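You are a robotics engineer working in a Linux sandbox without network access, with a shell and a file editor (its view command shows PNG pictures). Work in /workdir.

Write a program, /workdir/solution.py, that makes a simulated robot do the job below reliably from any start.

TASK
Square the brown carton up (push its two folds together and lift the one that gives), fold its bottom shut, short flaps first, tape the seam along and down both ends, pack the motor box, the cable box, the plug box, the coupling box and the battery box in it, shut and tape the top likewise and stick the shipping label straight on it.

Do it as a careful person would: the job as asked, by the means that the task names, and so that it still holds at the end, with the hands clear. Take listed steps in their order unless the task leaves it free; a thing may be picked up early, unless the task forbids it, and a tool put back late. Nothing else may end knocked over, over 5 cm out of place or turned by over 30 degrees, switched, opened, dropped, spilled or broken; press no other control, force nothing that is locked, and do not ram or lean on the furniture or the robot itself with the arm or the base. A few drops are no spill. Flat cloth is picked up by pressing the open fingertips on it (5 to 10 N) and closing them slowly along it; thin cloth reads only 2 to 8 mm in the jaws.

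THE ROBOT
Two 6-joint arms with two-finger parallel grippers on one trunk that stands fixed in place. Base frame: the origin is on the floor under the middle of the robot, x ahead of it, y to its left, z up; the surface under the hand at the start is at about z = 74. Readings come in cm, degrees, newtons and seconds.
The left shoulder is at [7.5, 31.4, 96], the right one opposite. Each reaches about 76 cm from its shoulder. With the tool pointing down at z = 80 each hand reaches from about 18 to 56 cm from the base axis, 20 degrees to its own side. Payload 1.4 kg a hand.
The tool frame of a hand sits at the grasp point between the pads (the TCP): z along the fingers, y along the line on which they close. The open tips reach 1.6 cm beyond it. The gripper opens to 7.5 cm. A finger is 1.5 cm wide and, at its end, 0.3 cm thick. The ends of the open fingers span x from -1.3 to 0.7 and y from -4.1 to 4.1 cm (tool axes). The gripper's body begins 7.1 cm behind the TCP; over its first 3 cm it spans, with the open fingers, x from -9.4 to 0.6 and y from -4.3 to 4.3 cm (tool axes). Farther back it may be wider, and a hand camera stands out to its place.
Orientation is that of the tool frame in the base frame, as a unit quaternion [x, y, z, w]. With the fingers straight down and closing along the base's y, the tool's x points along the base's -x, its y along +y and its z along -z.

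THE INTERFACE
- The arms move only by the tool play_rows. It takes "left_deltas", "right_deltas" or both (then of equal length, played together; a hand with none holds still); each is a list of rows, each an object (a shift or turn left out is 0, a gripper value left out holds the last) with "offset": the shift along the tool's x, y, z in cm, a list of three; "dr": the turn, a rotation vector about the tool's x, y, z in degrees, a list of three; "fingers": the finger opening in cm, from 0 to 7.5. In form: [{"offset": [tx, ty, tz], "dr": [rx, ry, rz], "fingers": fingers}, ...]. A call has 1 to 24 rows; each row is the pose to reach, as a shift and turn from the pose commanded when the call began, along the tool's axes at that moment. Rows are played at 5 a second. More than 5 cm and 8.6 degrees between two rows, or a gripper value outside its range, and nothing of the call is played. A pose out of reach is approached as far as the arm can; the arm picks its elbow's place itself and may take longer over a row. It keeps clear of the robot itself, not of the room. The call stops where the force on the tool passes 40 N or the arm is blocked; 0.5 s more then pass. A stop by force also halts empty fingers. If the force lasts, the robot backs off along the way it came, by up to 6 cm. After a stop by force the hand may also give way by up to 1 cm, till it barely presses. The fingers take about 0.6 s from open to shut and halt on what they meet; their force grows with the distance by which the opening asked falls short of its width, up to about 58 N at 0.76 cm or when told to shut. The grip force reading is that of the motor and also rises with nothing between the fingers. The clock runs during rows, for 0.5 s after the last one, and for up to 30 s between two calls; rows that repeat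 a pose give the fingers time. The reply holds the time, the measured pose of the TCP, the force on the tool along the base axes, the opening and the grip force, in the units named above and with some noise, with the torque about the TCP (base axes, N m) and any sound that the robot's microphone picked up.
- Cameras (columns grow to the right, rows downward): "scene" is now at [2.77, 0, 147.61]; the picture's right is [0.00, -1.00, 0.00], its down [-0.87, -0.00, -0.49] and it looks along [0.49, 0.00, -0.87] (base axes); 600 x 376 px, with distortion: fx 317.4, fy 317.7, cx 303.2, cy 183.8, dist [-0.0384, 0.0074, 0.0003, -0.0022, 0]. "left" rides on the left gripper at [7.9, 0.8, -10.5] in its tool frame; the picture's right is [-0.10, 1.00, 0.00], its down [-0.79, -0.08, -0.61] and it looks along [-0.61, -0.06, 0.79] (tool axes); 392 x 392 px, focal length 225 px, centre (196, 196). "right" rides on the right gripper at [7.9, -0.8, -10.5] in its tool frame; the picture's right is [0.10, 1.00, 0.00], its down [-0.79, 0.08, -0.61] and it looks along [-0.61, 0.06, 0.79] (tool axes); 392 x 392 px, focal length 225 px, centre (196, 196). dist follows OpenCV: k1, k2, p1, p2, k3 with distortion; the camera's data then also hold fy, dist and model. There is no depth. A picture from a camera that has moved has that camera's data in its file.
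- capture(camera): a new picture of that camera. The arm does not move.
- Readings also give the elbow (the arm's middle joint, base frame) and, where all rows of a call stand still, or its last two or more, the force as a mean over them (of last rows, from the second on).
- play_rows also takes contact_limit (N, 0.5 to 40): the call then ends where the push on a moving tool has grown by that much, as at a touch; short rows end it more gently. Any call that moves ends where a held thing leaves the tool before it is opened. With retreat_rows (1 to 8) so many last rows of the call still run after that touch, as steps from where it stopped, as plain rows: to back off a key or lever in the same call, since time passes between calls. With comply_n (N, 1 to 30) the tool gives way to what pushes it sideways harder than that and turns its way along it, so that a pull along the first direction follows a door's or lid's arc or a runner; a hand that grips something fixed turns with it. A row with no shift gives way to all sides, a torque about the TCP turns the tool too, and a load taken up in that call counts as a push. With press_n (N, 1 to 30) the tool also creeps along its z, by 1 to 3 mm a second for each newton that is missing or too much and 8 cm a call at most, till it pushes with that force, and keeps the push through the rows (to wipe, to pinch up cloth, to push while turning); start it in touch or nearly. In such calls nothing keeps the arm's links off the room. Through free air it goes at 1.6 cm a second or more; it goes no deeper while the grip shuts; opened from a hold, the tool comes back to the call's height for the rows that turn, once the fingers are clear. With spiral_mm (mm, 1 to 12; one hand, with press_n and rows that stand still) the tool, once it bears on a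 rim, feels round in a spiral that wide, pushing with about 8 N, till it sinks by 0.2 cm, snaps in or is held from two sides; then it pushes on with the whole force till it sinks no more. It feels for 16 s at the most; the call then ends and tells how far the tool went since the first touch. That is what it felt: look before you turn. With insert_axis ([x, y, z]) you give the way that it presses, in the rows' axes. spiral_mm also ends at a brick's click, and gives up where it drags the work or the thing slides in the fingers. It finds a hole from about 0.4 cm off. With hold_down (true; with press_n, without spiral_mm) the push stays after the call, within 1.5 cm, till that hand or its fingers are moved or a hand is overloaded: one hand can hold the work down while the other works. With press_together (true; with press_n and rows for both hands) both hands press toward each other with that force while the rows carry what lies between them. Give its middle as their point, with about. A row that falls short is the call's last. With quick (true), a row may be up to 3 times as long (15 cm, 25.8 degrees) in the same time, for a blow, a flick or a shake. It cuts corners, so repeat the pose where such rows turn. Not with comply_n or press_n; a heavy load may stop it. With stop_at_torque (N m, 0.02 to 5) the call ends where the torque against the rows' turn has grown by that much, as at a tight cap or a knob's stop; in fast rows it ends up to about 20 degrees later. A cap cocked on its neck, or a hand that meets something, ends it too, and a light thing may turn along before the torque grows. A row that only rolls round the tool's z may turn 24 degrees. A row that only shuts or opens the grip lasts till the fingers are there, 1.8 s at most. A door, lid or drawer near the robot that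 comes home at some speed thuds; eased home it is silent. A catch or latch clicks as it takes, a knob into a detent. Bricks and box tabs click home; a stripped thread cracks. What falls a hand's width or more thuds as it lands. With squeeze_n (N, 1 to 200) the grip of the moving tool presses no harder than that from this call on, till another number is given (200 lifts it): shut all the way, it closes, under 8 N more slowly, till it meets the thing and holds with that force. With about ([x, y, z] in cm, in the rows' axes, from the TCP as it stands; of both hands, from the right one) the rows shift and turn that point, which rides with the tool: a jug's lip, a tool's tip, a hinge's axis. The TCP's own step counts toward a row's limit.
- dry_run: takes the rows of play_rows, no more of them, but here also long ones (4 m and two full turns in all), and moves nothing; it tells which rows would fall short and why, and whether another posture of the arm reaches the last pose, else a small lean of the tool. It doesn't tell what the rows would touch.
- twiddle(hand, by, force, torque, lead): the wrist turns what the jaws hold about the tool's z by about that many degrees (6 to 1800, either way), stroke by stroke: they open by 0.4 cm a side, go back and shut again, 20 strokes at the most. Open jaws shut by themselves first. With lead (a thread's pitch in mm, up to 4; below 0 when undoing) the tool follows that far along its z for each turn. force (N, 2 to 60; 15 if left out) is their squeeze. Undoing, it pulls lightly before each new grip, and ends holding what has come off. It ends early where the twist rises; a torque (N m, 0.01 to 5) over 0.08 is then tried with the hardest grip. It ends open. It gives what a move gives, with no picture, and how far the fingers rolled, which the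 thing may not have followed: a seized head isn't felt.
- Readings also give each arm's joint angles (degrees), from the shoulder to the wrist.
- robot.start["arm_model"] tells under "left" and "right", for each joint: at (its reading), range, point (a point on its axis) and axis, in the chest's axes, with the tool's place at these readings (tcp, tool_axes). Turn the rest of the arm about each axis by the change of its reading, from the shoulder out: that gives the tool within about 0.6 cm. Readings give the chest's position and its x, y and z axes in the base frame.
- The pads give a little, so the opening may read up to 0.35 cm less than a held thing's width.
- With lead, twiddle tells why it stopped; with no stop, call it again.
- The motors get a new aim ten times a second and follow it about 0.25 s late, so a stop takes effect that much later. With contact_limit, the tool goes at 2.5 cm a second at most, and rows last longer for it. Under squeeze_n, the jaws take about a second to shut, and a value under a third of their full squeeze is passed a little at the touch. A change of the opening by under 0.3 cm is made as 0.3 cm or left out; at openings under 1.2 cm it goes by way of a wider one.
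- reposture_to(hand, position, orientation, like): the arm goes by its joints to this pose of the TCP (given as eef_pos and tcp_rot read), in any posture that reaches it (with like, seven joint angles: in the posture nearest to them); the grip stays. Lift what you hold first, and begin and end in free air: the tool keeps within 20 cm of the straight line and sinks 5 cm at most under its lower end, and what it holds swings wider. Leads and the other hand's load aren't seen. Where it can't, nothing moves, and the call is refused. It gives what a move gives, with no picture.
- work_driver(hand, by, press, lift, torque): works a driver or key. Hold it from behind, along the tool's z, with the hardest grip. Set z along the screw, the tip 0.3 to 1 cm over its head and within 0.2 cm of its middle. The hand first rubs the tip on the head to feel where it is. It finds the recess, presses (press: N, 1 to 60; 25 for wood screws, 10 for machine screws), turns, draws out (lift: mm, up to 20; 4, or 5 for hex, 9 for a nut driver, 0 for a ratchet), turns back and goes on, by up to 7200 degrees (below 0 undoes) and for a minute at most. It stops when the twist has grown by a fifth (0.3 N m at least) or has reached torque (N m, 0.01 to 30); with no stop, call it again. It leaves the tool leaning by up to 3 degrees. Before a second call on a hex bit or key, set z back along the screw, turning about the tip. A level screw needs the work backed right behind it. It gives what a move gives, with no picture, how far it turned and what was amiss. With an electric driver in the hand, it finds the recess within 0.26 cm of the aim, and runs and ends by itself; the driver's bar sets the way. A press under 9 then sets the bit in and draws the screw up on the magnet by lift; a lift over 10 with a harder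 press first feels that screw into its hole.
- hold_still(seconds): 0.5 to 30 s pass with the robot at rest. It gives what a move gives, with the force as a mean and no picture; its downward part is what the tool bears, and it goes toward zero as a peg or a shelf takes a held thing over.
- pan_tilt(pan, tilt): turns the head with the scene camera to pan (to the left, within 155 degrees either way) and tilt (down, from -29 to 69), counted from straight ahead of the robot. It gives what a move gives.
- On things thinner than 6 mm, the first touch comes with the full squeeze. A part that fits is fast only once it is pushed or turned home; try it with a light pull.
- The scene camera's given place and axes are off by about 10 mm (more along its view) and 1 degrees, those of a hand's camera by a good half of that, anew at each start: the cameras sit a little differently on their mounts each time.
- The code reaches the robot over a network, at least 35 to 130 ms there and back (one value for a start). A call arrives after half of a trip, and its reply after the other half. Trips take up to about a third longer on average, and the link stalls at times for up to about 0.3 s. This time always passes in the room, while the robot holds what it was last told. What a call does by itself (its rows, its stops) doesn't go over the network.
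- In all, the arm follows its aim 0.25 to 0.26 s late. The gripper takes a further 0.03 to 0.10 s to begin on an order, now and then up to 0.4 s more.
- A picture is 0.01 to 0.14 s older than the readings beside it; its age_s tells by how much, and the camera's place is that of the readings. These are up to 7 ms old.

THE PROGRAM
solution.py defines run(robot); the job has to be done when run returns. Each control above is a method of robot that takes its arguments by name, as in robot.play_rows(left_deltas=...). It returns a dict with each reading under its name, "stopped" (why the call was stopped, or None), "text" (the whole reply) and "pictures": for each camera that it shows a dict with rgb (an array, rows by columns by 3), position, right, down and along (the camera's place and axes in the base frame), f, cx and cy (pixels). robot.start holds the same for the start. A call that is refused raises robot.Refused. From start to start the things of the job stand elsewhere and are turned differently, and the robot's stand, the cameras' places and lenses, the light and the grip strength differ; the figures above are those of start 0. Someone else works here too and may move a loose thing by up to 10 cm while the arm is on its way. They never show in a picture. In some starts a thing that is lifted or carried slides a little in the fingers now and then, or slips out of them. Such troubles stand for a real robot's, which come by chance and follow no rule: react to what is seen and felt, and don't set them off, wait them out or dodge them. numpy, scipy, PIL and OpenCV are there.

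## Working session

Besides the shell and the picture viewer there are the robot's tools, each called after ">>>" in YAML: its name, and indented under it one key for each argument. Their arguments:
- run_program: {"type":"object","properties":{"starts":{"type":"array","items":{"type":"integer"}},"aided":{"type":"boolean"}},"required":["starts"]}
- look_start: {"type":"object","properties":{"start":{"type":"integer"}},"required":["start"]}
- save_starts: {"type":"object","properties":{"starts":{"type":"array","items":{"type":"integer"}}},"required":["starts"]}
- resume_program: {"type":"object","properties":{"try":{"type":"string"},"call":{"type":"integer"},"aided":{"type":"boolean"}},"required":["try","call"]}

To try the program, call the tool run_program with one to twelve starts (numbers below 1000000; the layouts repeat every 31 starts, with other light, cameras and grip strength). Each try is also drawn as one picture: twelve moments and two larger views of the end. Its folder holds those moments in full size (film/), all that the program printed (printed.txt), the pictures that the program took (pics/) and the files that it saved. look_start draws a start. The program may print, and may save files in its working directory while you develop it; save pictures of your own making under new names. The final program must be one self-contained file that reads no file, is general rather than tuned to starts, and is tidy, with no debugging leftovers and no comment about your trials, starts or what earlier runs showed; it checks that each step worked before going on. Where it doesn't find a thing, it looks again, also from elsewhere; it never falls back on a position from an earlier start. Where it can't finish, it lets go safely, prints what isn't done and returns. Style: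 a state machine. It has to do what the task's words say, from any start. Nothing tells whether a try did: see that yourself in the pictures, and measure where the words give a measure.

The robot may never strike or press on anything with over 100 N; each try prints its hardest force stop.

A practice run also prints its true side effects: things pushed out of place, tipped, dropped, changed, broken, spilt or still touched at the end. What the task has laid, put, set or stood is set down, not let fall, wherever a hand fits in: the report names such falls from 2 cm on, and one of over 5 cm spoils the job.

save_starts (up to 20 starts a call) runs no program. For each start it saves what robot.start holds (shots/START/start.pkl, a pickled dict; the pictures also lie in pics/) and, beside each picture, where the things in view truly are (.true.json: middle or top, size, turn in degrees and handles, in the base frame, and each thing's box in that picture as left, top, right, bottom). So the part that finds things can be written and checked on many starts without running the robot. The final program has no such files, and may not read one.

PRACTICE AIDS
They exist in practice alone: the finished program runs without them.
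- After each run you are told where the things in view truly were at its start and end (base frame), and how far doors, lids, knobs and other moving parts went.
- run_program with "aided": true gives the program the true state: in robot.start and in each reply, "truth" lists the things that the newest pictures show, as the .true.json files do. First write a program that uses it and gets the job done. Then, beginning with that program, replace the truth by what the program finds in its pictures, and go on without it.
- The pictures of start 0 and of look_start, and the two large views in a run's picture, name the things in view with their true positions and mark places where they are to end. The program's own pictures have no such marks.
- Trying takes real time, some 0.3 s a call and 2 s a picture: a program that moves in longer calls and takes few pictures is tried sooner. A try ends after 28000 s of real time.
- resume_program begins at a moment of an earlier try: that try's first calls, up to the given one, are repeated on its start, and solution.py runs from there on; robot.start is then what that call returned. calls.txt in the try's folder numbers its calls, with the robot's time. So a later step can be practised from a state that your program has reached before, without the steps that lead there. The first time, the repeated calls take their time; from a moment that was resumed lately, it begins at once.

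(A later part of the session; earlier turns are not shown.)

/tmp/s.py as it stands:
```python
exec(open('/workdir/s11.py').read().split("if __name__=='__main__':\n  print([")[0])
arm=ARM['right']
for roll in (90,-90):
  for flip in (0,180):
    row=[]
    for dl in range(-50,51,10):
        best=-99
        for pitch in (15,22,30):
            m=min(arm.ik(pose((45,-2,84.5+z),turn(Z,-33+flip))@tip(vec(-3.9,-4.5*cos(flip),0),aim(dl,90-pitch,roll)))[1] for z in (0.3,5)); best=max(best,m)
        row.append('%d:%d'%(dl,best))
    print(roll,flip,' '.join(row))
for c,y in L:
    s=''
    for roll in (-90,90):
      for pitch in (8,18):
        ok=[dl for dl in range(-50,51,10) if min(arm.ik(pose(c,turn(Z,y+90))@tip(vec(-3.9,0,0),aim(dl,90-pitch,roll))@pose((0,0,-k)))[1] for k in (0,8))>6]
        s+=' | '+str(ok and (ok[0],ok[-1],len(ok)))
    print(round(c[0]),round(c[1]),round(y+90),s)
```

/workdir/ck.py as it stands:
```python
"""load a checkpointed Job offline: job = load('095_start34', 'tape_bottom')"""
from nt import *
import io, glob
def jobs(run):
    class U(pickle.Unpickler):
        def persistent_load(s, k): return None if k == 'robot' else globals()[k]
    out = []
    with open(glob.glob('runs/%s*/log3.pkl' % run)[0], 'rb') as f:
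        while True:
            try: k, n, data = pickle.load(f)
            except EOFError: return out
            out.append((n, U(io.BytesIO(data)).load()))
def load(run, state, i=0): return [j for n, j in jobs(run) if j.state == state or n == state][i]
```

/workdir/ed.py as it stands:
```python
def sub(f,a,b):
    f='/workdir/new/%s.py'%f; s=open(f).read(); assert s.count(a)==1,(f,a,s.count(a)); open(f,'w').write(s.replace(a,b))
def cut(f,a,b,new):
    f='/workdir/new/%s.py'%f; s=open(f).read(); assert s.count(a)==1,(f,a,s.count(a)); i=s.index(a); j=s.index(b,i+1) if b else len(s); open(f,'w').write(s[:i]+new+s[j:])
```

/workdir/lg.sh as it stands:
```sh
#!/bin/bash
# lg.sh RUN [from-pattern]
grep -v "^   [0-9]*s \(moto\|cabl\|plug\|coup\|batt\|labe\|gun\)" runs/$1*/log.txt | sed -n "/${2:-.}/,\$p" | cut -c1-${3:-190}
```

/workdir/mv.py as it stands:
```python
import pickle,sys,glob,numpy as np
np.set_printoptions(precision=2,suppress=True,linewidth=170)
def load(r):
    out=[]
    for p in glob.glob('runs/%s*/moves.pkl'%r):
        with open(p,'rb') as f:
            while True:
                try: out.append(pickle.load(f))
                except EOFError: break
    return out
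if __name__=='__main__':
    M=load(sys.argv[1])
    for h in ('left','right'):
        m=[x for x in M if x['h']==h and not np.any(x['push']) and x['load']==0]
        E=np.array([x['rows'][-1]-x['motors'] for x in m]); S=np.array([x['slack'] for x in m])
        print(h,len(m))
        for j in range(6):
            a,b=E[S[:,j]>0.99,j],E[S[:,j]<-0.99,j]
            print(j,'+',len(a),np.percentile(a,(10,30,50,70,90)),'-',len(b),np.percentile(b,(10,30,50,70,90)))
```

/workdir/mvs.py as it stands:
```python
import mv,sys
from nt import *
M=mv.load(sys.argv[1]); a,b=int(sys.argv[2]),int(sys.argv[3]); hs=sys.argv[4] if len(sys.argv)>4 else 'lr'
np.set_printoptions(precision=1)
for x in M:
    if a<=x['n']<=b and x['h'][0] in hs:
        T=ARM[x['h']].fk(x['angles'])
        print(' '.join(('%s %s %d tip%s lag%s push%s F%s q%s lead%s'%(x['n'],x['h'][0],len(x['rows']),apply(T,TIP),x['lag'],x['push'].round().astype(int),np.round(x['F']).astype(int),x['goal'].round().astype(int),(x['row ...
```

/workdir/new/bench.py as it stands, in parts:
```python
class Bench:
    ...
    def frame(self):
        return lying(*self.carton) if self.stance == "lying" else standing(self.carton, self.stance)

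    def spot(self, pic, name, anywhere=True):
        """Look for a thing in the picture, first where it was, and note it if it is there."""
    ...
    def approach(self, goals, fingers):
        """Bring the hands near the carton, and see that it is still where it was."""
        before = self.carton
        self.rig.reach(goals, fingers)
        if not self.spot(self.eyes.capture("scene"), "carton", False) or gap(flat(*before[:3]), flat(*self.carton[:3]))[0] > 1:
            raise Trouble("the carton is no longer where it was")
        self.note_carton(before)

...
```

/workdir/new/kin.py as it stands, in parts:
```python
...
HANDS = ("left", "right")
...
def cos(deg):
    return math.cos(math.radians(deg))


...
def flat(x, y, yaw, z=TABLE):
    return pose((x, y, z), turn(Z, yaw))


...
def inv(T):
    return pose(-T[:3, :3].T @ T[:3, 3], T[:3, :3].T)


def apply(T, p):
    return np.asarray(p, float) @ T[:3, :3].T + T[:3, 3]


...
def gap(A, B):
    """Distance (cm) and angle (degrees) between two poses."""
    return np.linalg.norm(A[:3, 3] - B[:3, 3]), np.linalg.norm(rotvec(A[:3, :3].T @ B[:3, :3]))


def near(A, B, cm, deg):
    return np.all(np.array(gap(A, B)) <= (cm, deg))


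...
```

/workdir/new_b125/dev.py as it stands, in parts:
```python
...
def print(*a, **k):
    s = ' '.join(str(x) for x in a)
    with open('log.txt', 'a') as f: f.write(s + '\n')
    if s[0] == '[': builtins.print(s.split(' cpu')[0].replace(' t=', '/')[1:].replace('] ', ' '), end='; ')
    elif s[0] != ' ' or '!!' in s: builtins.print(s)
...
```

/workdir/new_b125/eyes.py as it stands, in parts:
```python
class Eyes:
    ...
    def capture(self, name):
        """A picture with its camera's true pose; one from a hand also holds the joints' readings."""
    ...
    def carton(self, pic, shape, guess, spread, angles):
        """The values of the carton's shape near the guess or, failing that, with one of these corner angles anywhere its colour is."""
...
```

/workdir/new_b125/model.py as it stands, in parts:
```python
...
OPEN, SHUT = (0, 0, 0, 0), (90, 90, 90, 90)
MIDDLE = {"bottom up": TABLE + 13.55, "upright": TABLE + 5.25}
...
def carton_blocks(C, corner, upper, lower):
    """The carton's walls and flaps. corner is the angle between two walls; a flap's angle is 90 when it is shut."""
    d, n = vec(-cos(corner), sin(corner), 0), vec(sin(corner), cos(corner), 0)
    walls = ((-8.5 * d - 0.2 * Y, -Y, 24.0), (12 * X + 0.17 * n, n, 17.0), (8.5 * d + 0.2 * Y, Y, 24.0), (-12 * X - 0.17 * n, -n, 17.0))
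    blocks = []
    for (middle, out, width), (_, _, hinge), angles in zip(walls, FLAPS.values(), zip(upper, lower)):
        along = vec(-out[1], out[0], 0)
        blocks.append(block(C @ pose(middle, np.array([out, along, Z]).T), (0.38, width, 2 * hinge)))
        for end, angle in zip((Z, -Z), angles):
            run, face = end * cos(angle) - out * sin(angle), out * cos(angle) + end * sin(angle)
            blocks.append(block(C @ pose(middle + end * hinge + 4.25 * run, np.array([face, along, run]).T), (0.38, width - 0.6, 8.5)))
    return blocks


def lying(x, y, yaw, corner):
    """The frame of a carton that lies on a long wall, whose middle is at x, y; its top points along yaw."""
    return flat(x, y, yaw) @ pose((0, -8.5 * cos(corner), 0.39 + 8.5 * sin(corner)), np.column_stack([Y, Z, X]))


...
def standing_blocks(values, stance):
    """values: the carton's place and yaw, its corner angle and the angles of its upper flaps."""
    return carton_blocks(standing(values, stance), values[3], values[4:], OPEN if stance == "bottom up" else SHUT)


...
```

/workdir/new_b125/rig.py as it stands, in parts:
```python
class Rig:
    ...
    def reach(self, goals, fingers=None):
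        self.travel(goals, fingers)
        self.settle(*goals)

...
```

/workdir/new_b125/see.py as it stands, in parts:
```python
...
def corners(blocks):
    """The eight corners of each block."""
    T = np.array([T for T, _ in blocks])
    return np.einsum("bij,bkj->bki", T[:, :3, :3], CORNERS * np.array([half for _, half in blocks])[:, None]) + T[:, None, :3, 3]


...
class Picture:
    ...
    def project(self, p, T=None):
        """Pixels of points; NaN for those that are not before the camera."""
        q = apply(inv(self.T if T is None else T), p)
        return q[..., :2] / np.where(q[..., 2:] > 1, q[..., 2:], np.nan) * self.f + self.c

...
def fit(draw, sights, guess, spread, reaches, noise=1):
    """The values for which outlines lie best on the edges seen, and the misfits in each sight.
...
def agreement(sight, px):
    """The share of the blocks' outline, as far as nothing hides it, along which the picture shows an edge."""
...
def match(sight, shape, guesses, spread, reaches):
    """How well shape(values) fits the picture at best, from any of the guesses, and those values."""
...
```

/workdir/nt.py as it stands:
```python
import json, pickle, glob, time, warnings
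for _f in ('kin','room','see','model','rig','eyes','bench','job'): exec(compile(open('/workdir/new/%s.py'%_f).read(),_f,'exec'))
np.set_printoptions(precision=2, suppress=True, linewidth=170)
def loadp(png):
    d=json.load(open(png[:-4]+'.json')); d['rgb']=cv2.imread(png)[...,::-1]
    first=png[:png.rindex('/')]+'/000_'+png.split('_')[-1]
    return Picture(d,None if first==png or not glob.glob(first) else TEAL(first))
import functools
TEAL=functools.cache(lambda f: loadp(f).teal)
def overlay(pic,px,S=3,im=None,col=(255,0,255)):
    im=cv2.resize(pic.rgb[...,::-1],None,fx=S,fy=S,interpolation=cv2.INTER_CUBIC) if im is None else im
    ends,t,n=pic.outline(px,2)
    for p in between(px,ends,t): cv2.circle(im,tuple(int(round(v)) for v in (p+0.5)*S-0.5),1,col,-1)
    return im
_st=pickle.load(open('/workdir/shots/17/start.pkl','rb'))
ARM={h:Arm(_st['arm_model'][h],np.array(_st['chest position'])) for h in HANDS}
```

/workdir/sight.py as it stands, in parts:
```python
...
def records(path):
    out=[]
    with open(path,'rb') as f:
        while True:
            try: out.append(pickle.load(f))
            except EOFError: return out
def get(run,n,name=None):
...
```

View /workdir/view/a.png

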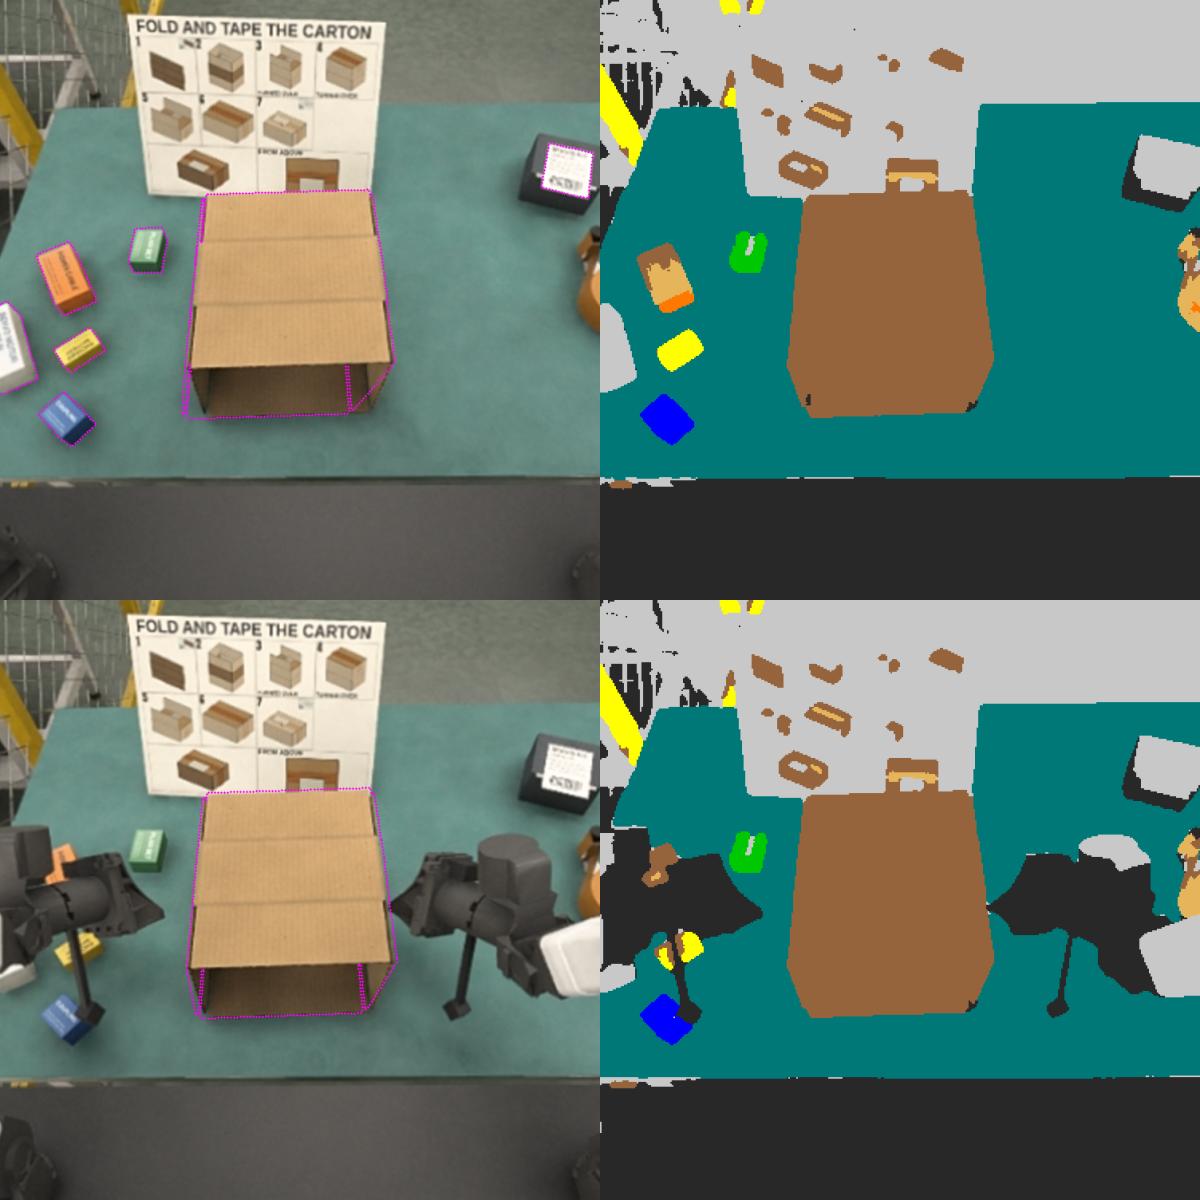

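```bash
cd /workdir && cat > a_.py <<'E'
from sight import *
for run,n in (('130_start43',185),('130_start46',153),('130_start41',226),('127',201),('128',219),('125_start31',193)):
    pic,R=get(run,n,'carton'); v=R[-1][5].copy(); v[1]-=8.5*(cos(v[3])-cos(87))*1.6; v[3]=87
    sight=(pic,'brown tape','table white')
    def shape(x):
        C=lying(*x[:4]); B=carton_blocks(C,x[3],OPEN,OPEN)
        return B
    def draw(x):
        c=corners(shape(x)); m=c.mean((0,1)); F=flat(*m[:2],x[2],74); l=apply(inv(F),c); l=l*(1+x[4]/13.5,1+x[5]/12.3,1+x[6]/17.6)
        return [pic.project(apply(F,l))]
    x,m=fit(draw,[sight],(*v,0,0,0),(1,1,3,3,0.5,0.5,0.5),(8,6,4,3,2,2))
    x2,m2=fit(draw,[sight],(*v,0,0,0),(1,1,3,20,1e-3,1e-3,1e-3),(8,6,4,3,2,2))
    print(run,x,round(agreement(sight,draw(x)[0]),2),np.median(np.abs(m[0])).round(2),'|',x2[:4],round(agreement(sight,draw(x2)[0]),2),np.median(np.abs(m2[0])).round(2), pic.T[:3,3])
E
python3 a_.py
```

```text
130_start43 [41.5   3.69  2.03 87.18 -0.25 -0.2  -0.03] 0.77 0.08 | [41.73  4.07  2.26 85.53] 0.61 0.9 [  3.7    0.13 147.08]
130_start46 [40.67  3.49  2.7  86.57 -0.26 -0.19 -0.01] 0.75 0.1 | [40.88  3.89  2.99 84.98] 0.59 0.89 [  4.15  -0.43 145.85]
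130_start41 [41.13  4.8   2.6  86.3  -0.22 -0.17 -0.04] 0.78 0.11 | [41.32  5.05  2.89 85.28] 0.64 0.84 [  3.46   0.05 147.07]
127 [41.3   3.34  2.43 87.   -0.24 -0.21  0.07] 0.8 0.1 | [41.4   4.05  2.61 84.3 ] 0.67 0.66 [  3.14   0.33 147.81]
128 [41.28  3.33  1.26 86.71 -0.32 -0.19  0.08] 0.77 0.13 | [41.47  4.42  1.41 82.88] 0.67 0.63 [  3.13  -0.19 146.74]
125_start31 [35.57  2.8  13.76 86.66 -0.04 -0.14 -0.04] 0.81 0.12 | [35.49  3.16 14.04 85.35] 0.75 0.49 [  3.26   0.39 146.82]
```

```bash
cd /workdir && cat > a_.py <<'E'
from sight import *
import sys
for run in ('130_start42','130_start44','130_start45'):
  d=glob.glob('/workdir/runs/%s*'%run)[0]
  Rs=[r for r in records(d+'/sights.pkl') if r[1]=='carton' and r[2] and r[4]!='lying']
  seen=set()
  for r in Rs:
    key=(r[4],round(r[5][2]/25),tuple((r[5][4:]/45).round()))
    if key in seen: continue
    seen.add(key)
    pic,R=get(run,r[0],'carton'); v=r[5]
    sight=(pic,'brown tape','table white')
    def draw(x):
        c=corners(standing_blocks(x[:8],r[4])); F=flat(*x[:3],74); l=apply(inv(F),c); H=MIDDLE[r[4]]-74+5.2; l=l*(1+x[8]/12.35,1+x[9]/8.9,1+x[10]/H)
        return [pic.project(apply(F,l))]
    x,m=fit(draw,[sight],(*v,0,0,0),(1,1,3,2,4,4,4,4,0.5,0.5,0.3),(8,6,4,3,2,2))
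    x2,m2=fit(draw,[sight],(*v,0,0,0),(1,1,3,2,4,4,4,4,1e-3,1e-3,1e-3),(8,6,4,3,2,2))
    print(run[-2:],r[0],r[4][:3],x[:8].round().astype(int),x[8:],round(agreement(sight,draw(x)[0]),2),np.median(np.abs(m[0])).round(2),'|',round(agreement(sight,draw(x2)[0]),2),np.median(np.abs(m2[0])).round(2), (x2-x)[:3].round(1))
E
python3 a_.py
```

```text
42 268 bot [ 41   0 -89 101   0   0  -1   0] [-0.18 -0.14 -0.05] 0.86 0.15 | 0.78 0.22 [ 0.2  0.1 -0.1]
42 300 bot [ 43   0 -91  92  -1  92   0  92] [-0.15 -0.01 -0.02] 0.99 0.1 | 0.93 0.4 [ 0.1 -0.  -0. ]
42 316 bot [ 44  -1 -48  92  -2  93   0  85] [-0.12 -0.12  0.07] 0.9 0.15 | 0.86 0.22 [0.1 0.  0.2]
42 331 bot [ 45  -2 -36  88  -2  96   0  85] [-0.16 -0.14  0.18] 0.86 0.14 | 0.84 0.24 [0.2 0.  0.2]
42 343 bot [ 45  -2 -36  89  53  97  49  85] [-0.2  -0.19  0.23] 0.86 0.11 | 0.82 0.32 [ 0.2 -0.1  0.6]
42 409 bot [ 45  -3 -36  89  88  91  90  90] [-0.1  -0.21  0.09] 0.88 0.11 | 0.8 0.26 [ 0.  -0.   1.1]
42 446 upr [ 42   1 -34  91   1   1   2   1] [-0.14 -0.15  0.14] 0.82 0.11 | 0.8 0.18 [0.2 0.  0.2]
42 604 upr [ 42   1 -33  91   0  70   1  69] [-0.14 -0.15  0.11] 0.96 0.14 | 0.93 0.18 [0.1 0.1 0.1]
42 626 upr [ 42   1 -34  92  90  91   1  90] [-0.17 -0.09 -0.02] 0.97 0.11 | 0.94 0.16 [ 0.2 -0.   0.3]
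42 634 upr [ 42   1 -34  91  53  91  53  90] [-0.13 -0.19  0.17] 0.98 0.1 | 0.93 0.38 [ 0.  -0.1  0.5]
42 701 upr [ 44  -2 -34  91  90  90  90  90] [-0.08 -0.16  0.05] 0.9 0.11 | 0.85 0.35 [0.  0.  0.7]
42 729 upr [48  3 21 91 90 92 91 90] [-0.13 -0.11  0.05] 0.93 0.12 | 0.88 0.35 [-0.  -0.  -0.5]
44 178 bot [ 42   0 -89 102   1  -1   4   0] [-0.25 -0.01  0.13] 0.75 0.18 | 0.72 0.37 [ 0.1  0.1 -0. ]
44 207 bot [ 42   1 -92  92  -1  92   2  92] [-0.18 -0.04  0.02] 0.92 0.17 | 0.84 0.49 [0.1 0.  0.1]
44 224 bot [ 44  -1 -49  89  -1  93   0  82] [-0.17 -0.16  0.2 ] 0.83 0.19 | 0.82 0.3 [0.2 0.  0.3]
44 241 bot [ 45  -2 -32  91  -1  95  -1  82] [-0.18 -0.2   0.14] 0.86 0.2 | 0.84 0.26 [0.2 0.1 0.4]
44 252 bot [ 45  -2 -32  91  53  96  53  82] [-0.24 -0.14  0.2 ] 0.85 0.16 | 0.83 0.23 [ 0.2 -0.1  0.4]
44 301 bot [ 46  -3 -30  91  90  91  94  90] [-0.2  -0.15  0.16] 0.84 0.16 | 0.81 0.23 [ 0.1 -0.   0.6]
44 331 upr [ 42   1 -35  88   1   2   2   1] [-0.16 -0.15  0.15] 0.84 0.11 | 0.83 0.17 [0.2 0.  0.2]
44 489 upr [ 42   1 -35  88   0  70   1  69] [-0.17 -0.14  0.08] 0.92 0.1 | 0.91 0.18 [0.1 0.1 0.1]
44 507 upr [ 42   1 -36  88  90  90   1  90] [-0.23 -0.14  0.04] 0.96 0.11 | 0.92 0.22 [ 0.3 -0.   0.3]
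44 515 upr [ 42   1 -36  88  54  91  53  90] [-0.16 -0.19  0.13] 0.98 0.1 | 0.91 0.39 [ 0.1 -0.1  0.4]
44 584 upr [ 44  -2 -33  88  88  91  90  90] [-0.14 -0.14  0.07] 0.93 0.14 | 0.87 0.3 [ 0.  -0.   0.6]
44 617 upr [48  3 19 88 91 93 90 90] [-0.15 -0.1   0.07] 0.92 0.13 | 0.89 0.28 [ 0.   0.  -0.4]
45 189 bot [ 42   0 -91  92   0   0   5  -1] [-0.33  0.04  0.17] 0.76 0.21 | 0.74 0.29 [ 0.  -0.2 -0. ]
45 201 bot [ 42   0 -90  91   2  92   4  92] [-0.23  0.02  0.05] 0.97 0.2 | 0.86 0.48 [ 0.  -0.  -0.1]
45 215 bot [ 44  -2 -47  91   2  93   0  87] [-0.19 -0.17  0.14] 0.82 0.18 | 0.77 0.29 [0.2 0.  0.4]
45 230 bot [ 45  -2 -34  88   1  95   0  88] [-0.22 -0.12  0.2 ] 0.81 0.2 | 0.77 0.32 [0.1 0.  0.4]
45 242 bot [ 45  -2 -35  88  53  96  51  88] [-0.32 -0.2   0.31] 0.84 0.14 | 0.77 0.29 [ 0.3 -0.1  0.7]
45 305 bot [ 46  -3 -33  88  89  90  91  90] [-0.24 -0.2   0.26] 0.87 0.17 | 0.77 0.26 [ 0.2 -0.1  0.8]
45 337 upr [ 42   1 -35  91   3   1   1   1] [-0.24 -0.17  0.14] 0.82 0.14 | 0.83 0.16 [ 0.3 -0.   0.2]
```

```bash
cd /workdir && cat > e_.py <<'E'
from ed import *
sub('model','''    walls = ((-8.5 * d - 0.2 * Y, -Y, 24.0), (12 * X + 0.17 * n, n, 17.0), (8.5 * d + 0.2 * Y, Y, 24.0), (-12 * X - 0.17 * n, -n, 17.0))
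''','''    long, short = 8.5 * d + (0.06 + 0.14 * cos(corner)) * Y, 12 * X + 0.17 * cos(corner) * n
    walls = ((-long, -Y, 24.0), (short, n, 17.0), (long, Y, 24.0), (-short, -n, 17.0))
''')
sub('bench','''        before = self.carton
        self.rig.reach(goals, fingers)
        if not self.spot(self.eyes.capture("scene"), "carton", False) or gap(flat(*before[:3]), flat(*self.carton[:3]))[0] > 1:
''','''        before, C = self.carton, self.frame()
        self.rig.reach(goals, fingers)
        if not self.spot(self.eyes.capture("scene"), "carton", False) or not near(C, self.frame(), 1.1, 5):
''')
E
python3 e_.py; cat > a_.py <<'E'
from sight import *
for run,n in (('130_start43',185),('130_start43',187),('130_start46',153),('130_start46',174),('130_start41',226),('127',201),('128',219),('125_start31',193)):
    pic,R=get(run,n,'carton'); sight=(pic,'brown tape','table white')
    for v in ((41,0,2,87),R[-1][5],(41,3,2,45)):
        s,x=match(sight,lying_blocks,[v],(3,3,8,20),(20, 14, 9, 6, 4, 3, 2, 2)); print(run[-2:],x.round(1),round(s,2),end=' | ')
    print()
E
python3 a_.py; ./lg.sh 130_start45 clear 130 | grep -v "^   [0-9]*s \(gun\|labe\|cart\)" | head -24;  ./lg.sh 130_start45 pack 130 | tail -8
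```

```text
43 [41.7  3.7  2.  87.4] 0.72 | 43 [41.7  3.7  2.  87.3] 0.72 | 43 [41.6  6.9  2.1 76.2] 0.69 | 
43 [41.7  3.7  2.  87.3] 0.72 | 43 [41.7  3.7  2.  87.2] 0.72 | 43 [41.6  6.5  2.  77.7] 0.68 | 
46 [40.9  3.5  2.7 86.6] 0.71 | 46 [40.8  3.6  2.7 86.2] 0.71 | 46 [40.7  4.9  2.7 81.9] 0.69 | 
46 [41.   3.2  3.2 93.7] 0.68 | 46 [40.7  7.7  3.1 78.2] 0.61 | 46 [40.8  8.7  3.4 74.5] 0.61 | 
41 [41.3  4.8  2.5 86.4] 0.74 | 41 [41.3  4.8  2.5 86.4] 0.74 | 41 [41.2  7.9  2.7 75.4] 0.68 | 
27 [41.4  3.5  2.5 86.7] 0.78 | 27 [41.4  3.5  2.5 86.5] 0.79 | 27 [41.4  3.5  2.5 86.4] 0.78 | 
28 [41.5  3.4  1.2 86.5] 0.75 | 28 [41.5  3.5  1.2 86.3] 0.75 | 28 [41.5  3.5  1.2 86.1] 0.75 | 
31 [35.6  2.8 13.7 86.7] 0.84 | 31 [35.4  3.6 13.9 83.9] 0.81 | 31 [35.4  3.6 13.9 83.9] 0.81 | 
[87 t=141] clear cpu8
   92H cabl(51 41 23)e(-0.6 0.1 -0.8 -0) q0.88
Could not make room for the carton: the fingers have missed the cable.
[106 t=166] clear cpu9
   111H coup(63 25 80)e(-0.4 -0.1 -1.1 1) q0.95
   117 held coupling [-0.2 -0.  -0.7] [  0.1 -12.8  -0.2] q0.60
[125 t=197] clear cpu11
   129H plug(66 16 74)e(-0.4 -0.2 -1.4 1) q0.84
Could not make room for the carton: the plug is no longer where it was.
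[135 t=217] clear cpu12
   141H plug(66 16 74)e(-0.4 -0.3 -1.4 1) q0.83
[144 t=232] clear cpu13
[147 t=238] slide cpu14
[156 t=255] clear cpu14
[159 t=260] square cpu15
[175 t=297] turn_over cpu16
[190 t=333] bottom_short cpu17
[199 t=356] bottom_long cpu18
[240 t=444] tape_bottom cpu22
   248H gun(40 -46 36)e(-0.1 -0.3 0.0 1) q0.88
   259 held gun [ 0.3 -0.2 -0.1] [ 0.2 -4.5 -0.2] q0.91
   !! call 277 short {'right': (array([ 87.,  11.,   0., 108., -11., 133., -31.]), array([ 21.5,  16.7, 106.3]))}
Could not tape the bottom: a move was cut short (right hand out of reach, approached as far as the arm can: row 11 (row 11: the ar
   !! call 279 short {'left': (array([ 22.,  40.,   0.,  72.,  42.,  32., -66.]), array([49. ,  0.2, 94.2]))}
   382s carton [ 42   1 -35  92   4   3   3   1]  q0.83
   385H cabl(51 38 40)e(-0.7 0.1 -0.9 0) q0.94
   397 held cable [-0.3  0.  -0.4] [ 0.1 -4.  -0.1] q0.74
[408 t=747] pack cpu34
   410s carton [ 42   1 -35  92   4   2   3   1]  q0.87
   415H plug(60 29 70)e(-0.5 0.6 -1.4 -1) q0.80
Could not pack the boxes: the plug is no longer where it was.
[421 t=768] pack cpu34
```

```bash
cd /workdir && python3 mvs.py 130_start45 88 100 l | cut -c1-140; grep -h "H " runs/130_start4[1-6]/log.txt | grep -v "gun\|labe" | sed 's/.*H //' | awk '{printf "%s; ", $0} END {print ""}' | sed 's/ q[01]\.[0-9]*//g' | fold -w 220 | head -20; python3 sight.py 130_start45 92 129
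```

```text
89 l 11 tip[48.3 39.5 81.1] lag[-0.3 0.1 -0. ] push[0 0 0] F[-8 -1 0] q[-12 37 90 38 93 12] lead[1 2 -2 -1 1 1]
90 l 2 tip[48.8 39.5 81.3] lag[0.3 0.1 0.1] push[0 0 0] F[-9 0 0] q[-12 37 90 38 93 12] lead[1 2 -2 -1 1 1]
91 l 2 tip[48.6 39.5 81.2] lag[0. 0.1 0. ] push[0 0 0] F[-8 -1 0] q[-12 37 90 38 93 12] lead[1 1 -1 1 1 1]
93 l 3 tip[49.7 40.5 77.3] lag[-0.2 0. -0.1] push[0 0 0] F[-8 -2 2] q[-13 44 88 33 92 9] lead[0 1 -2 -1 -1 -1]
94 l 2 tip[50.6 40.6 77.5] lag[0.7 0.1 0.2] push[0 0 0] F[-5 -2 2] q[-13 44 88 33 92 9] lead[0 1 -1 0 -1 0]
95 l 2 tip[49.3 40.4 76.8] lag[-0.6 -0.1 -0.5] push[0 0 0] F[1 0 2] q[-13 44 88 33 92 9] lead[0 1 0 1 1 1]
96 l 2 tip[49.9 40.6 77.4] lag[-0. 0.1 -0. ] push[0 0 0] F[-8 -2 0] q[-13 44 88 33 92 9] lead[0 1 -1 1 1 -1]
97 l 4 tip[50.9 41.1 74.4] lag[0. 0.2 0.7] push[0 0 0] F[-9 -4 6] q[-14 50 86 29 92 9] lead[0 2 -1 -2 0 -1]
98 l 6 tip[51. 41.4 74.3] lag[0.1 0.5 0.6] push[0 0 0] F[-9 -3 3] q[-14 50 86 29 92 9] lead[0 2 -1 -2 0 0]
99 l 3 tip[51.2 41.3 73.8] lag[0.3 0.4 0.2] push[0 0 0] F[-6 -1 2] q[-14 50 86 29 92 9] lead[0 1 -1 -1 0 0]
100 l 5 tip[49.1 40.6 80.2] lag[-0.1 0.3 -0.2] push[0 0 0] F[8 2 -2] q[-13 39 89 37 92 9] lead[0 -2 1 1 0 1]
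cabl(36 23 99)e(-0.3 0.1 0.0 -0); coup(45 23 101)e(-0.3 -0.1 -0.6 0); batt(58 18 42)e(-0.1 0.3 -1.1 -2); moto(43 31 77)e(-0.3 -0.2 -0.1 -1); plug(59 21 -10)e(-0.1 -0.2 -0.7 -0); batt(65 37 0)e(0.0 -0.2 -0.7 -1); cabl(74 
13 48)e(-0.2 -0.3 -0.7 -1); cabl(66 22 47)e(-0.0 0.1 -0.7 -1); cabl(66 22 48)e(0.0 0.1 -0.7 0); moto(40 44 22)e(-0.3 -0.2 -0.1 -0); cabl(44 55 6)e(-0.1 -0.1 -0.3 -0); plug(57 50 22)e(0.2 -0.0 -0.5 -0); coup(56 30 -91)e(-
0.2 -0.3 -0.6 0); batt(59 39 10)e(0.0 -0.1 -0.6 -1); plug(59 20 105)e(-0.5 0.1 -0.4 -2); moto(29 21 109)e(-0.5 0.1 0.3 -0); batt(47 20 96)e(-0.1 0.0 -0.4 1); plug(59 19 107)e(-0.4 -0.3 -0.8 0); batt(61 5 31)e(0.3 -0.4 -0
.6 -0); batt(60 5 29)e(0.4 0.3 -0.6 -2); moto(27 42 20)e(0.2 0.1 -0.2 -1); cabl(46 52 -6)e(0.4 0.0 -0.2 -0); plug(46 40 85)e(0.3 0.4 -0.5 -1); coup(57 46 40)e(0.4 0.1 -0.4 -0); batt(62 28 -3)e(0.5 -0.2 -0.5 -1); cabl(51 
41 23)e(-0.6 0.1 -0.8 -0); coup(63 25 80)e(-0.4 -0.1 -1.1 1); plug(66 16 74)e(-0.4 -0.2 -1.4 1); plug(66 16 74)e(-0.4 -0.3 -1.4 1); moto(32 41 29)e(-0.9 -0.1 -0.0 1); cabl(57 45 14)e(-0.7 0.1 -1.0 -0); cabl(51 38 40)e(-0
.7 0.1 -0.9 0); plug(60 29 70)e(-0.5 0.6 -1.4 -1); cabl(32 19 86)e(-0.3 -0.1 -0.2 -1); plug(46 22 143)e(-0.1 -0.4 -0.7 0); 
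```

View /workdir/view/a.png

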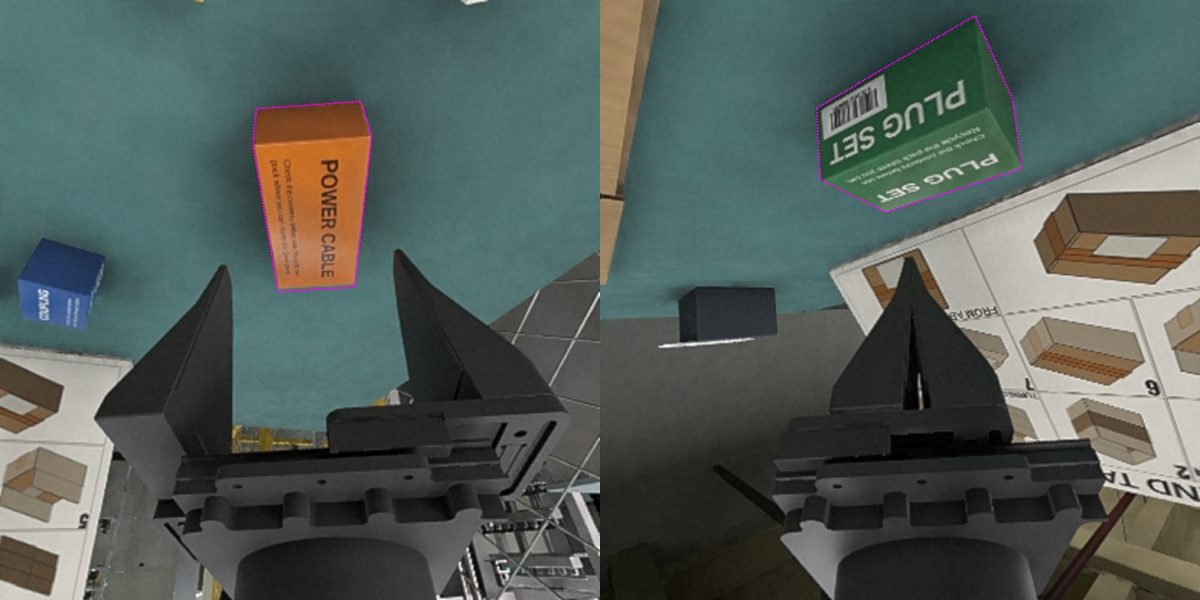

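```bash
cd /workdir && cat lg.sh; grep -n "cabl" runs/130_start45/log.txt | head; python3 - <<'E'
from ck import *
for r in ('130_start41','130_start42','130_start43','130_start44','130_start45','130_start46'):
    j=load(r,'stage_gun'); print(r[-2:],j.rig.bias['left'],j.rig.arm['left'].base-j.rig.ideal['left'].base,j.rig.bias['right'],j.rig.arm['right'].base-j.rig.ideal['right'].base)
E
sed -n 80,96p new/eyes.py
```

```text
#!/bin/bash
# lg.sh RUN [from-pattern]
grep -v "^   [0-9]*s \(moto\|cabl\|plug\|coup\|batt\|labe\|gun\)" runs/$1*/log.txt | sed -n "/${2:-.}/,\$p" | cut -c1-${3:-190}
7:   59s cabl(50 40 24)e(-1.2 -0.6 -0.0 1) q0.76
19:   92H cabl(51 41 23)e(-0.6 0.1 -0.8 -0) q0.88
20:Could not make room for the carton: the fingers have missed the cable.
23:   107s cabl(57 44 -166)e(-1.5 -0.9 -0.0 -0) q0.81
78:   364H cabl(57 45 14)e(-0.7 0.1 -1.0 -0) q0.86
79:   372 held cable [ 0.4 -0.   0.1] [-0.1  1.9 -0.3] q0.92
82:   382s cabl(50 37 40)e(-1.1 -0.6 -0.0 -0) q0.69
83:   385H cabl(51 38 40)e(-0.7 0.1 -0.9 0) q0.94
84:   397 held cable [-0.3  0.  -0.4] [ 0.1 -4.  -0.1] q0.74
41 [-0.27  0.38 -0.84 -2.19 -1.66  1.23] [-1.23  0.4   0.08] [-0.02 -0.14 -0.55 -1.41 -0.62  1.17] [-0.82 -0.24 -0.15]
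42 [ 0.54 -0.73  0.24  1.09  1.73  0.03] [ 0.58 -0.27 -0.31] [ 0.56 -0.18 -1.    1.28  1.54  2.24] [ 0.15  0.04 -0.44]
43 [-0.17 -0.24  0.34  0.66  0.12  0.1 ] [ 0.45 -0.17 -0.03] [ 0.09 -0.47  0.26 -1.15  0.24  0.89] [-0.39  0.01  0.08]
44 [ 0.22 -0.93 -0.46  4.17  0.01  0.73] [ 1.64  0.15 -0.92] [-0.   -0.23  0.21 -0.36  1.62  0.95] [-0.05  0.42  0.04]
45 [-0.17  0.43  1.22 -0.17 -0.67  1.16] [0.43 0.22 0.8 ] [ 0.51  0.01 -0.93  1.89  0.1   2.03] [ 0.38 -0.39 -0.39]
46 [ 0.11 -0.34 -0.27 -0.84 -1.63 -2.17] [-0.46  0.33 -0.08] [-0.29  0.21  0.56  2.52 -1.44  4.98] [ 1.27 -0.6   0.1 ]
        return self.reconcile(place, after, pics)

    def reconcile(self, place, scene, pics):
        """Fit the carton's place and slant, the head camera's error, and each arm's joint errors, foot and camera mount."""
        rig = self.rig

        def arms(x):
            return {h: (v[:6], rig.shift(h, v[:6]) + v[6:9], nudge(v[9:])) for h, v in zip(HANDS, x[12:].reshape(2, 15))}

        def draw(x):
            points = apply(pose((*x[:2], TABLE)) @ nudge(vec(0, 0, *x[3:6], 0)) @ pose((0, 0, -TABLE)), corners(lying_blocks((0, 0, x[2], 2))))
            errors, px = arms(x), [scene.project(points, scene.T @ nudge(x[6:12]))]
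            for h, pic in pics:
                bias, shift, mount = errors[h]
                px.append(pic.project(points, pose(shift) @ rig.ideal[h].fk(pic.readings + bias) @ self.seat[h] @ mount))
            return px
        sights = [(pic, "brown", "table") for pic in [scene] + [pic for _, pic in pics]]
```

```bash
cd /workdir && cat > a_.py <<'E'
from sight import *
for run in ('130_start41','130_start42','130_start43','130_start44','130_start45','130_start46','125_start37','125_start39'):
    M=records('runs/%s/moves.pkl'%run)
    for h in HANDS:
        m=[r for r in M if r['h']==h and len(r['rows'])>=3 and not r['push'].any() and r['load']==0 and np.linalg.norm(r['lag'])<1.2]
        E=np.array([r['goal']-r['angles']+r['trim'] for r in m]); S=np.array([r['slack'] for r in m]); out=[]
        for j in range(6):
            k=(np.abs(S[:,j])>0.99)&(np.abs(E[:,j])<2); A=np.column_stack([S[k,j],np.ones(k.sum())]); c=np.linalg.lstsq(A,E[k,j],rcond=None)[0]
            out.append('%5.2f %5.2f (%.2f)'%(*c,np.std(E[k,j]-A@c)))
        print(run[-2:],h[0],len(m),' | '.join(out))
E
python3 a_.py
```

```text
41 l 83 -0.20 -0.12 (0.16) |  0.01 -0.08 (0.30) | -0.04  0.15 (0.29) | -0.08 -0.01 (0.38) | -0.11 -0.02 (0.61) | -0.09 -0.06 (0.30)
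41 r 74 -0.14 -0.02 (0.15) | -0.01 -0.09 (0.24) | -0.08  0.15 (0.29) |  0.11  0.03 (0.36) | -0.10  0.06 (0.54) |  0.07  0.04 (0.29)
42 l 151 -0.09 -0.05 (0.20) |  0.05 -0.13 (0.34) | -0.11  0.12 (0.51) |  0.03  0.03 (0.52) | -0.16 -0.07 (0.47) | -0.00 -0.06 (0.33)
42 r 99 -0.14 -0.06 (0.23) |  0.02 -0.09 (0.33) |  0.05  0.06 (0.43) |  0.06 -0.14 (0.54) | -0.02  0.01 (0.31) | -0.02 -0.05 (0.44)
43 l 49 -0.05  0.00 (0.15) | -0.00 -0.17 (0.21) |  0.03  0.22 (0.30) |  0.25  0.11 (0.43) | -0.05  0.06 (0.29) | -0.00 -0.02 (0.27)
43 r 36  0.04 -0.02 (0.16) | -0.08 -0.04 (0.29) |  0.08  0.04 (0.32) |  0.32  0.22 (0.49) | -0.17  0.10 (0.48) |  0.06 -0.02 (0.28)
44 l 136 -0.10 -0.04 (0.15) |  0.08 -0.08 (0.24) | -0.02  0.11 (0.36) |  0.15  0.04 (0.48) | -0.02 -0.07 (0.48) | -0.15 -0.04 (0.31)
44 r 99 -0.02 -0.22 (0.29) | -0.02 -0.45 (0.46) | -0.17 -0.07 (0.95) |  0.18  0.29 (0.72) | -0.14  0.03 (0.55) |  0.03  0.92 (0.54)
45 l 88 -0.04  0.01 (0.14) |  0.04 -0.07 (0.29) |  0.10 -0.06 (0.37) | -0.02  0.09 (0.45) |  0.05 -0.07 (0.41) | -0.16 -0.01 (0.31)
45 r 56 -0.12 -0.07 (0.15) |  0.03 -0.09 (0.21) |  0.18  0.02 (0.25) |  0.04  0.04 (0.49) | -0.05 -0.08 (0.31) |  0.12 -0.08 (0.30)
46 l 61  0.00 -0.03 (0.16) |  0.02 -0.06 (0.24) | -0.01  0.22 (0.31) |  0.10 -0.01 (0.46) | -0.06 -0.17 (0.43) | -0.09 -0.12 (0.35)
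46 r 57 -0.00 -0.01 (0.18) |  0.09 -0.21 (0.25) |  0.03  0.25 (0.24) |  0.01 -0.09 (0.39) | -0.03 -0.15 (0.27) |  0.01  0.01 (0.33)
37 l 148  0.02  0.01 (0.29) |  0.03 -0.18 (0.30) | -0.00  0.16 (0.38) |  0.16  0.09 (0.44) | -0.12 -0.04 (0.46) | -0.09  0.11 (0.43)
37 r 86 -0.00  0.04 (0.16) |  0.08 -0.10 (0.23) | -0.01  0.23 (0.31) |  0.05 -0.05 (0.40) | -0.05 -0.03 (0.32) | -0.05  0.03 (0.28)
39 l 141 -0.06 -0.05 (0.14) | -0.04 -0.15 (0.23) | -0.07  0.15 (0.31) | -0.08 -0.01 (0.49) |  0.03 -0.10 (0.48) | -0.20 -0.05 (0.36)
39 r 91 -0.04 -0.08 (0.23) |  0.02 -0.42 (0.53) |  0.04  0.19 (0.61) |  0.18  0.08 (0.61) |  0.05  0.19 (0.49) | -0.06 -0.41 (0.61)
```

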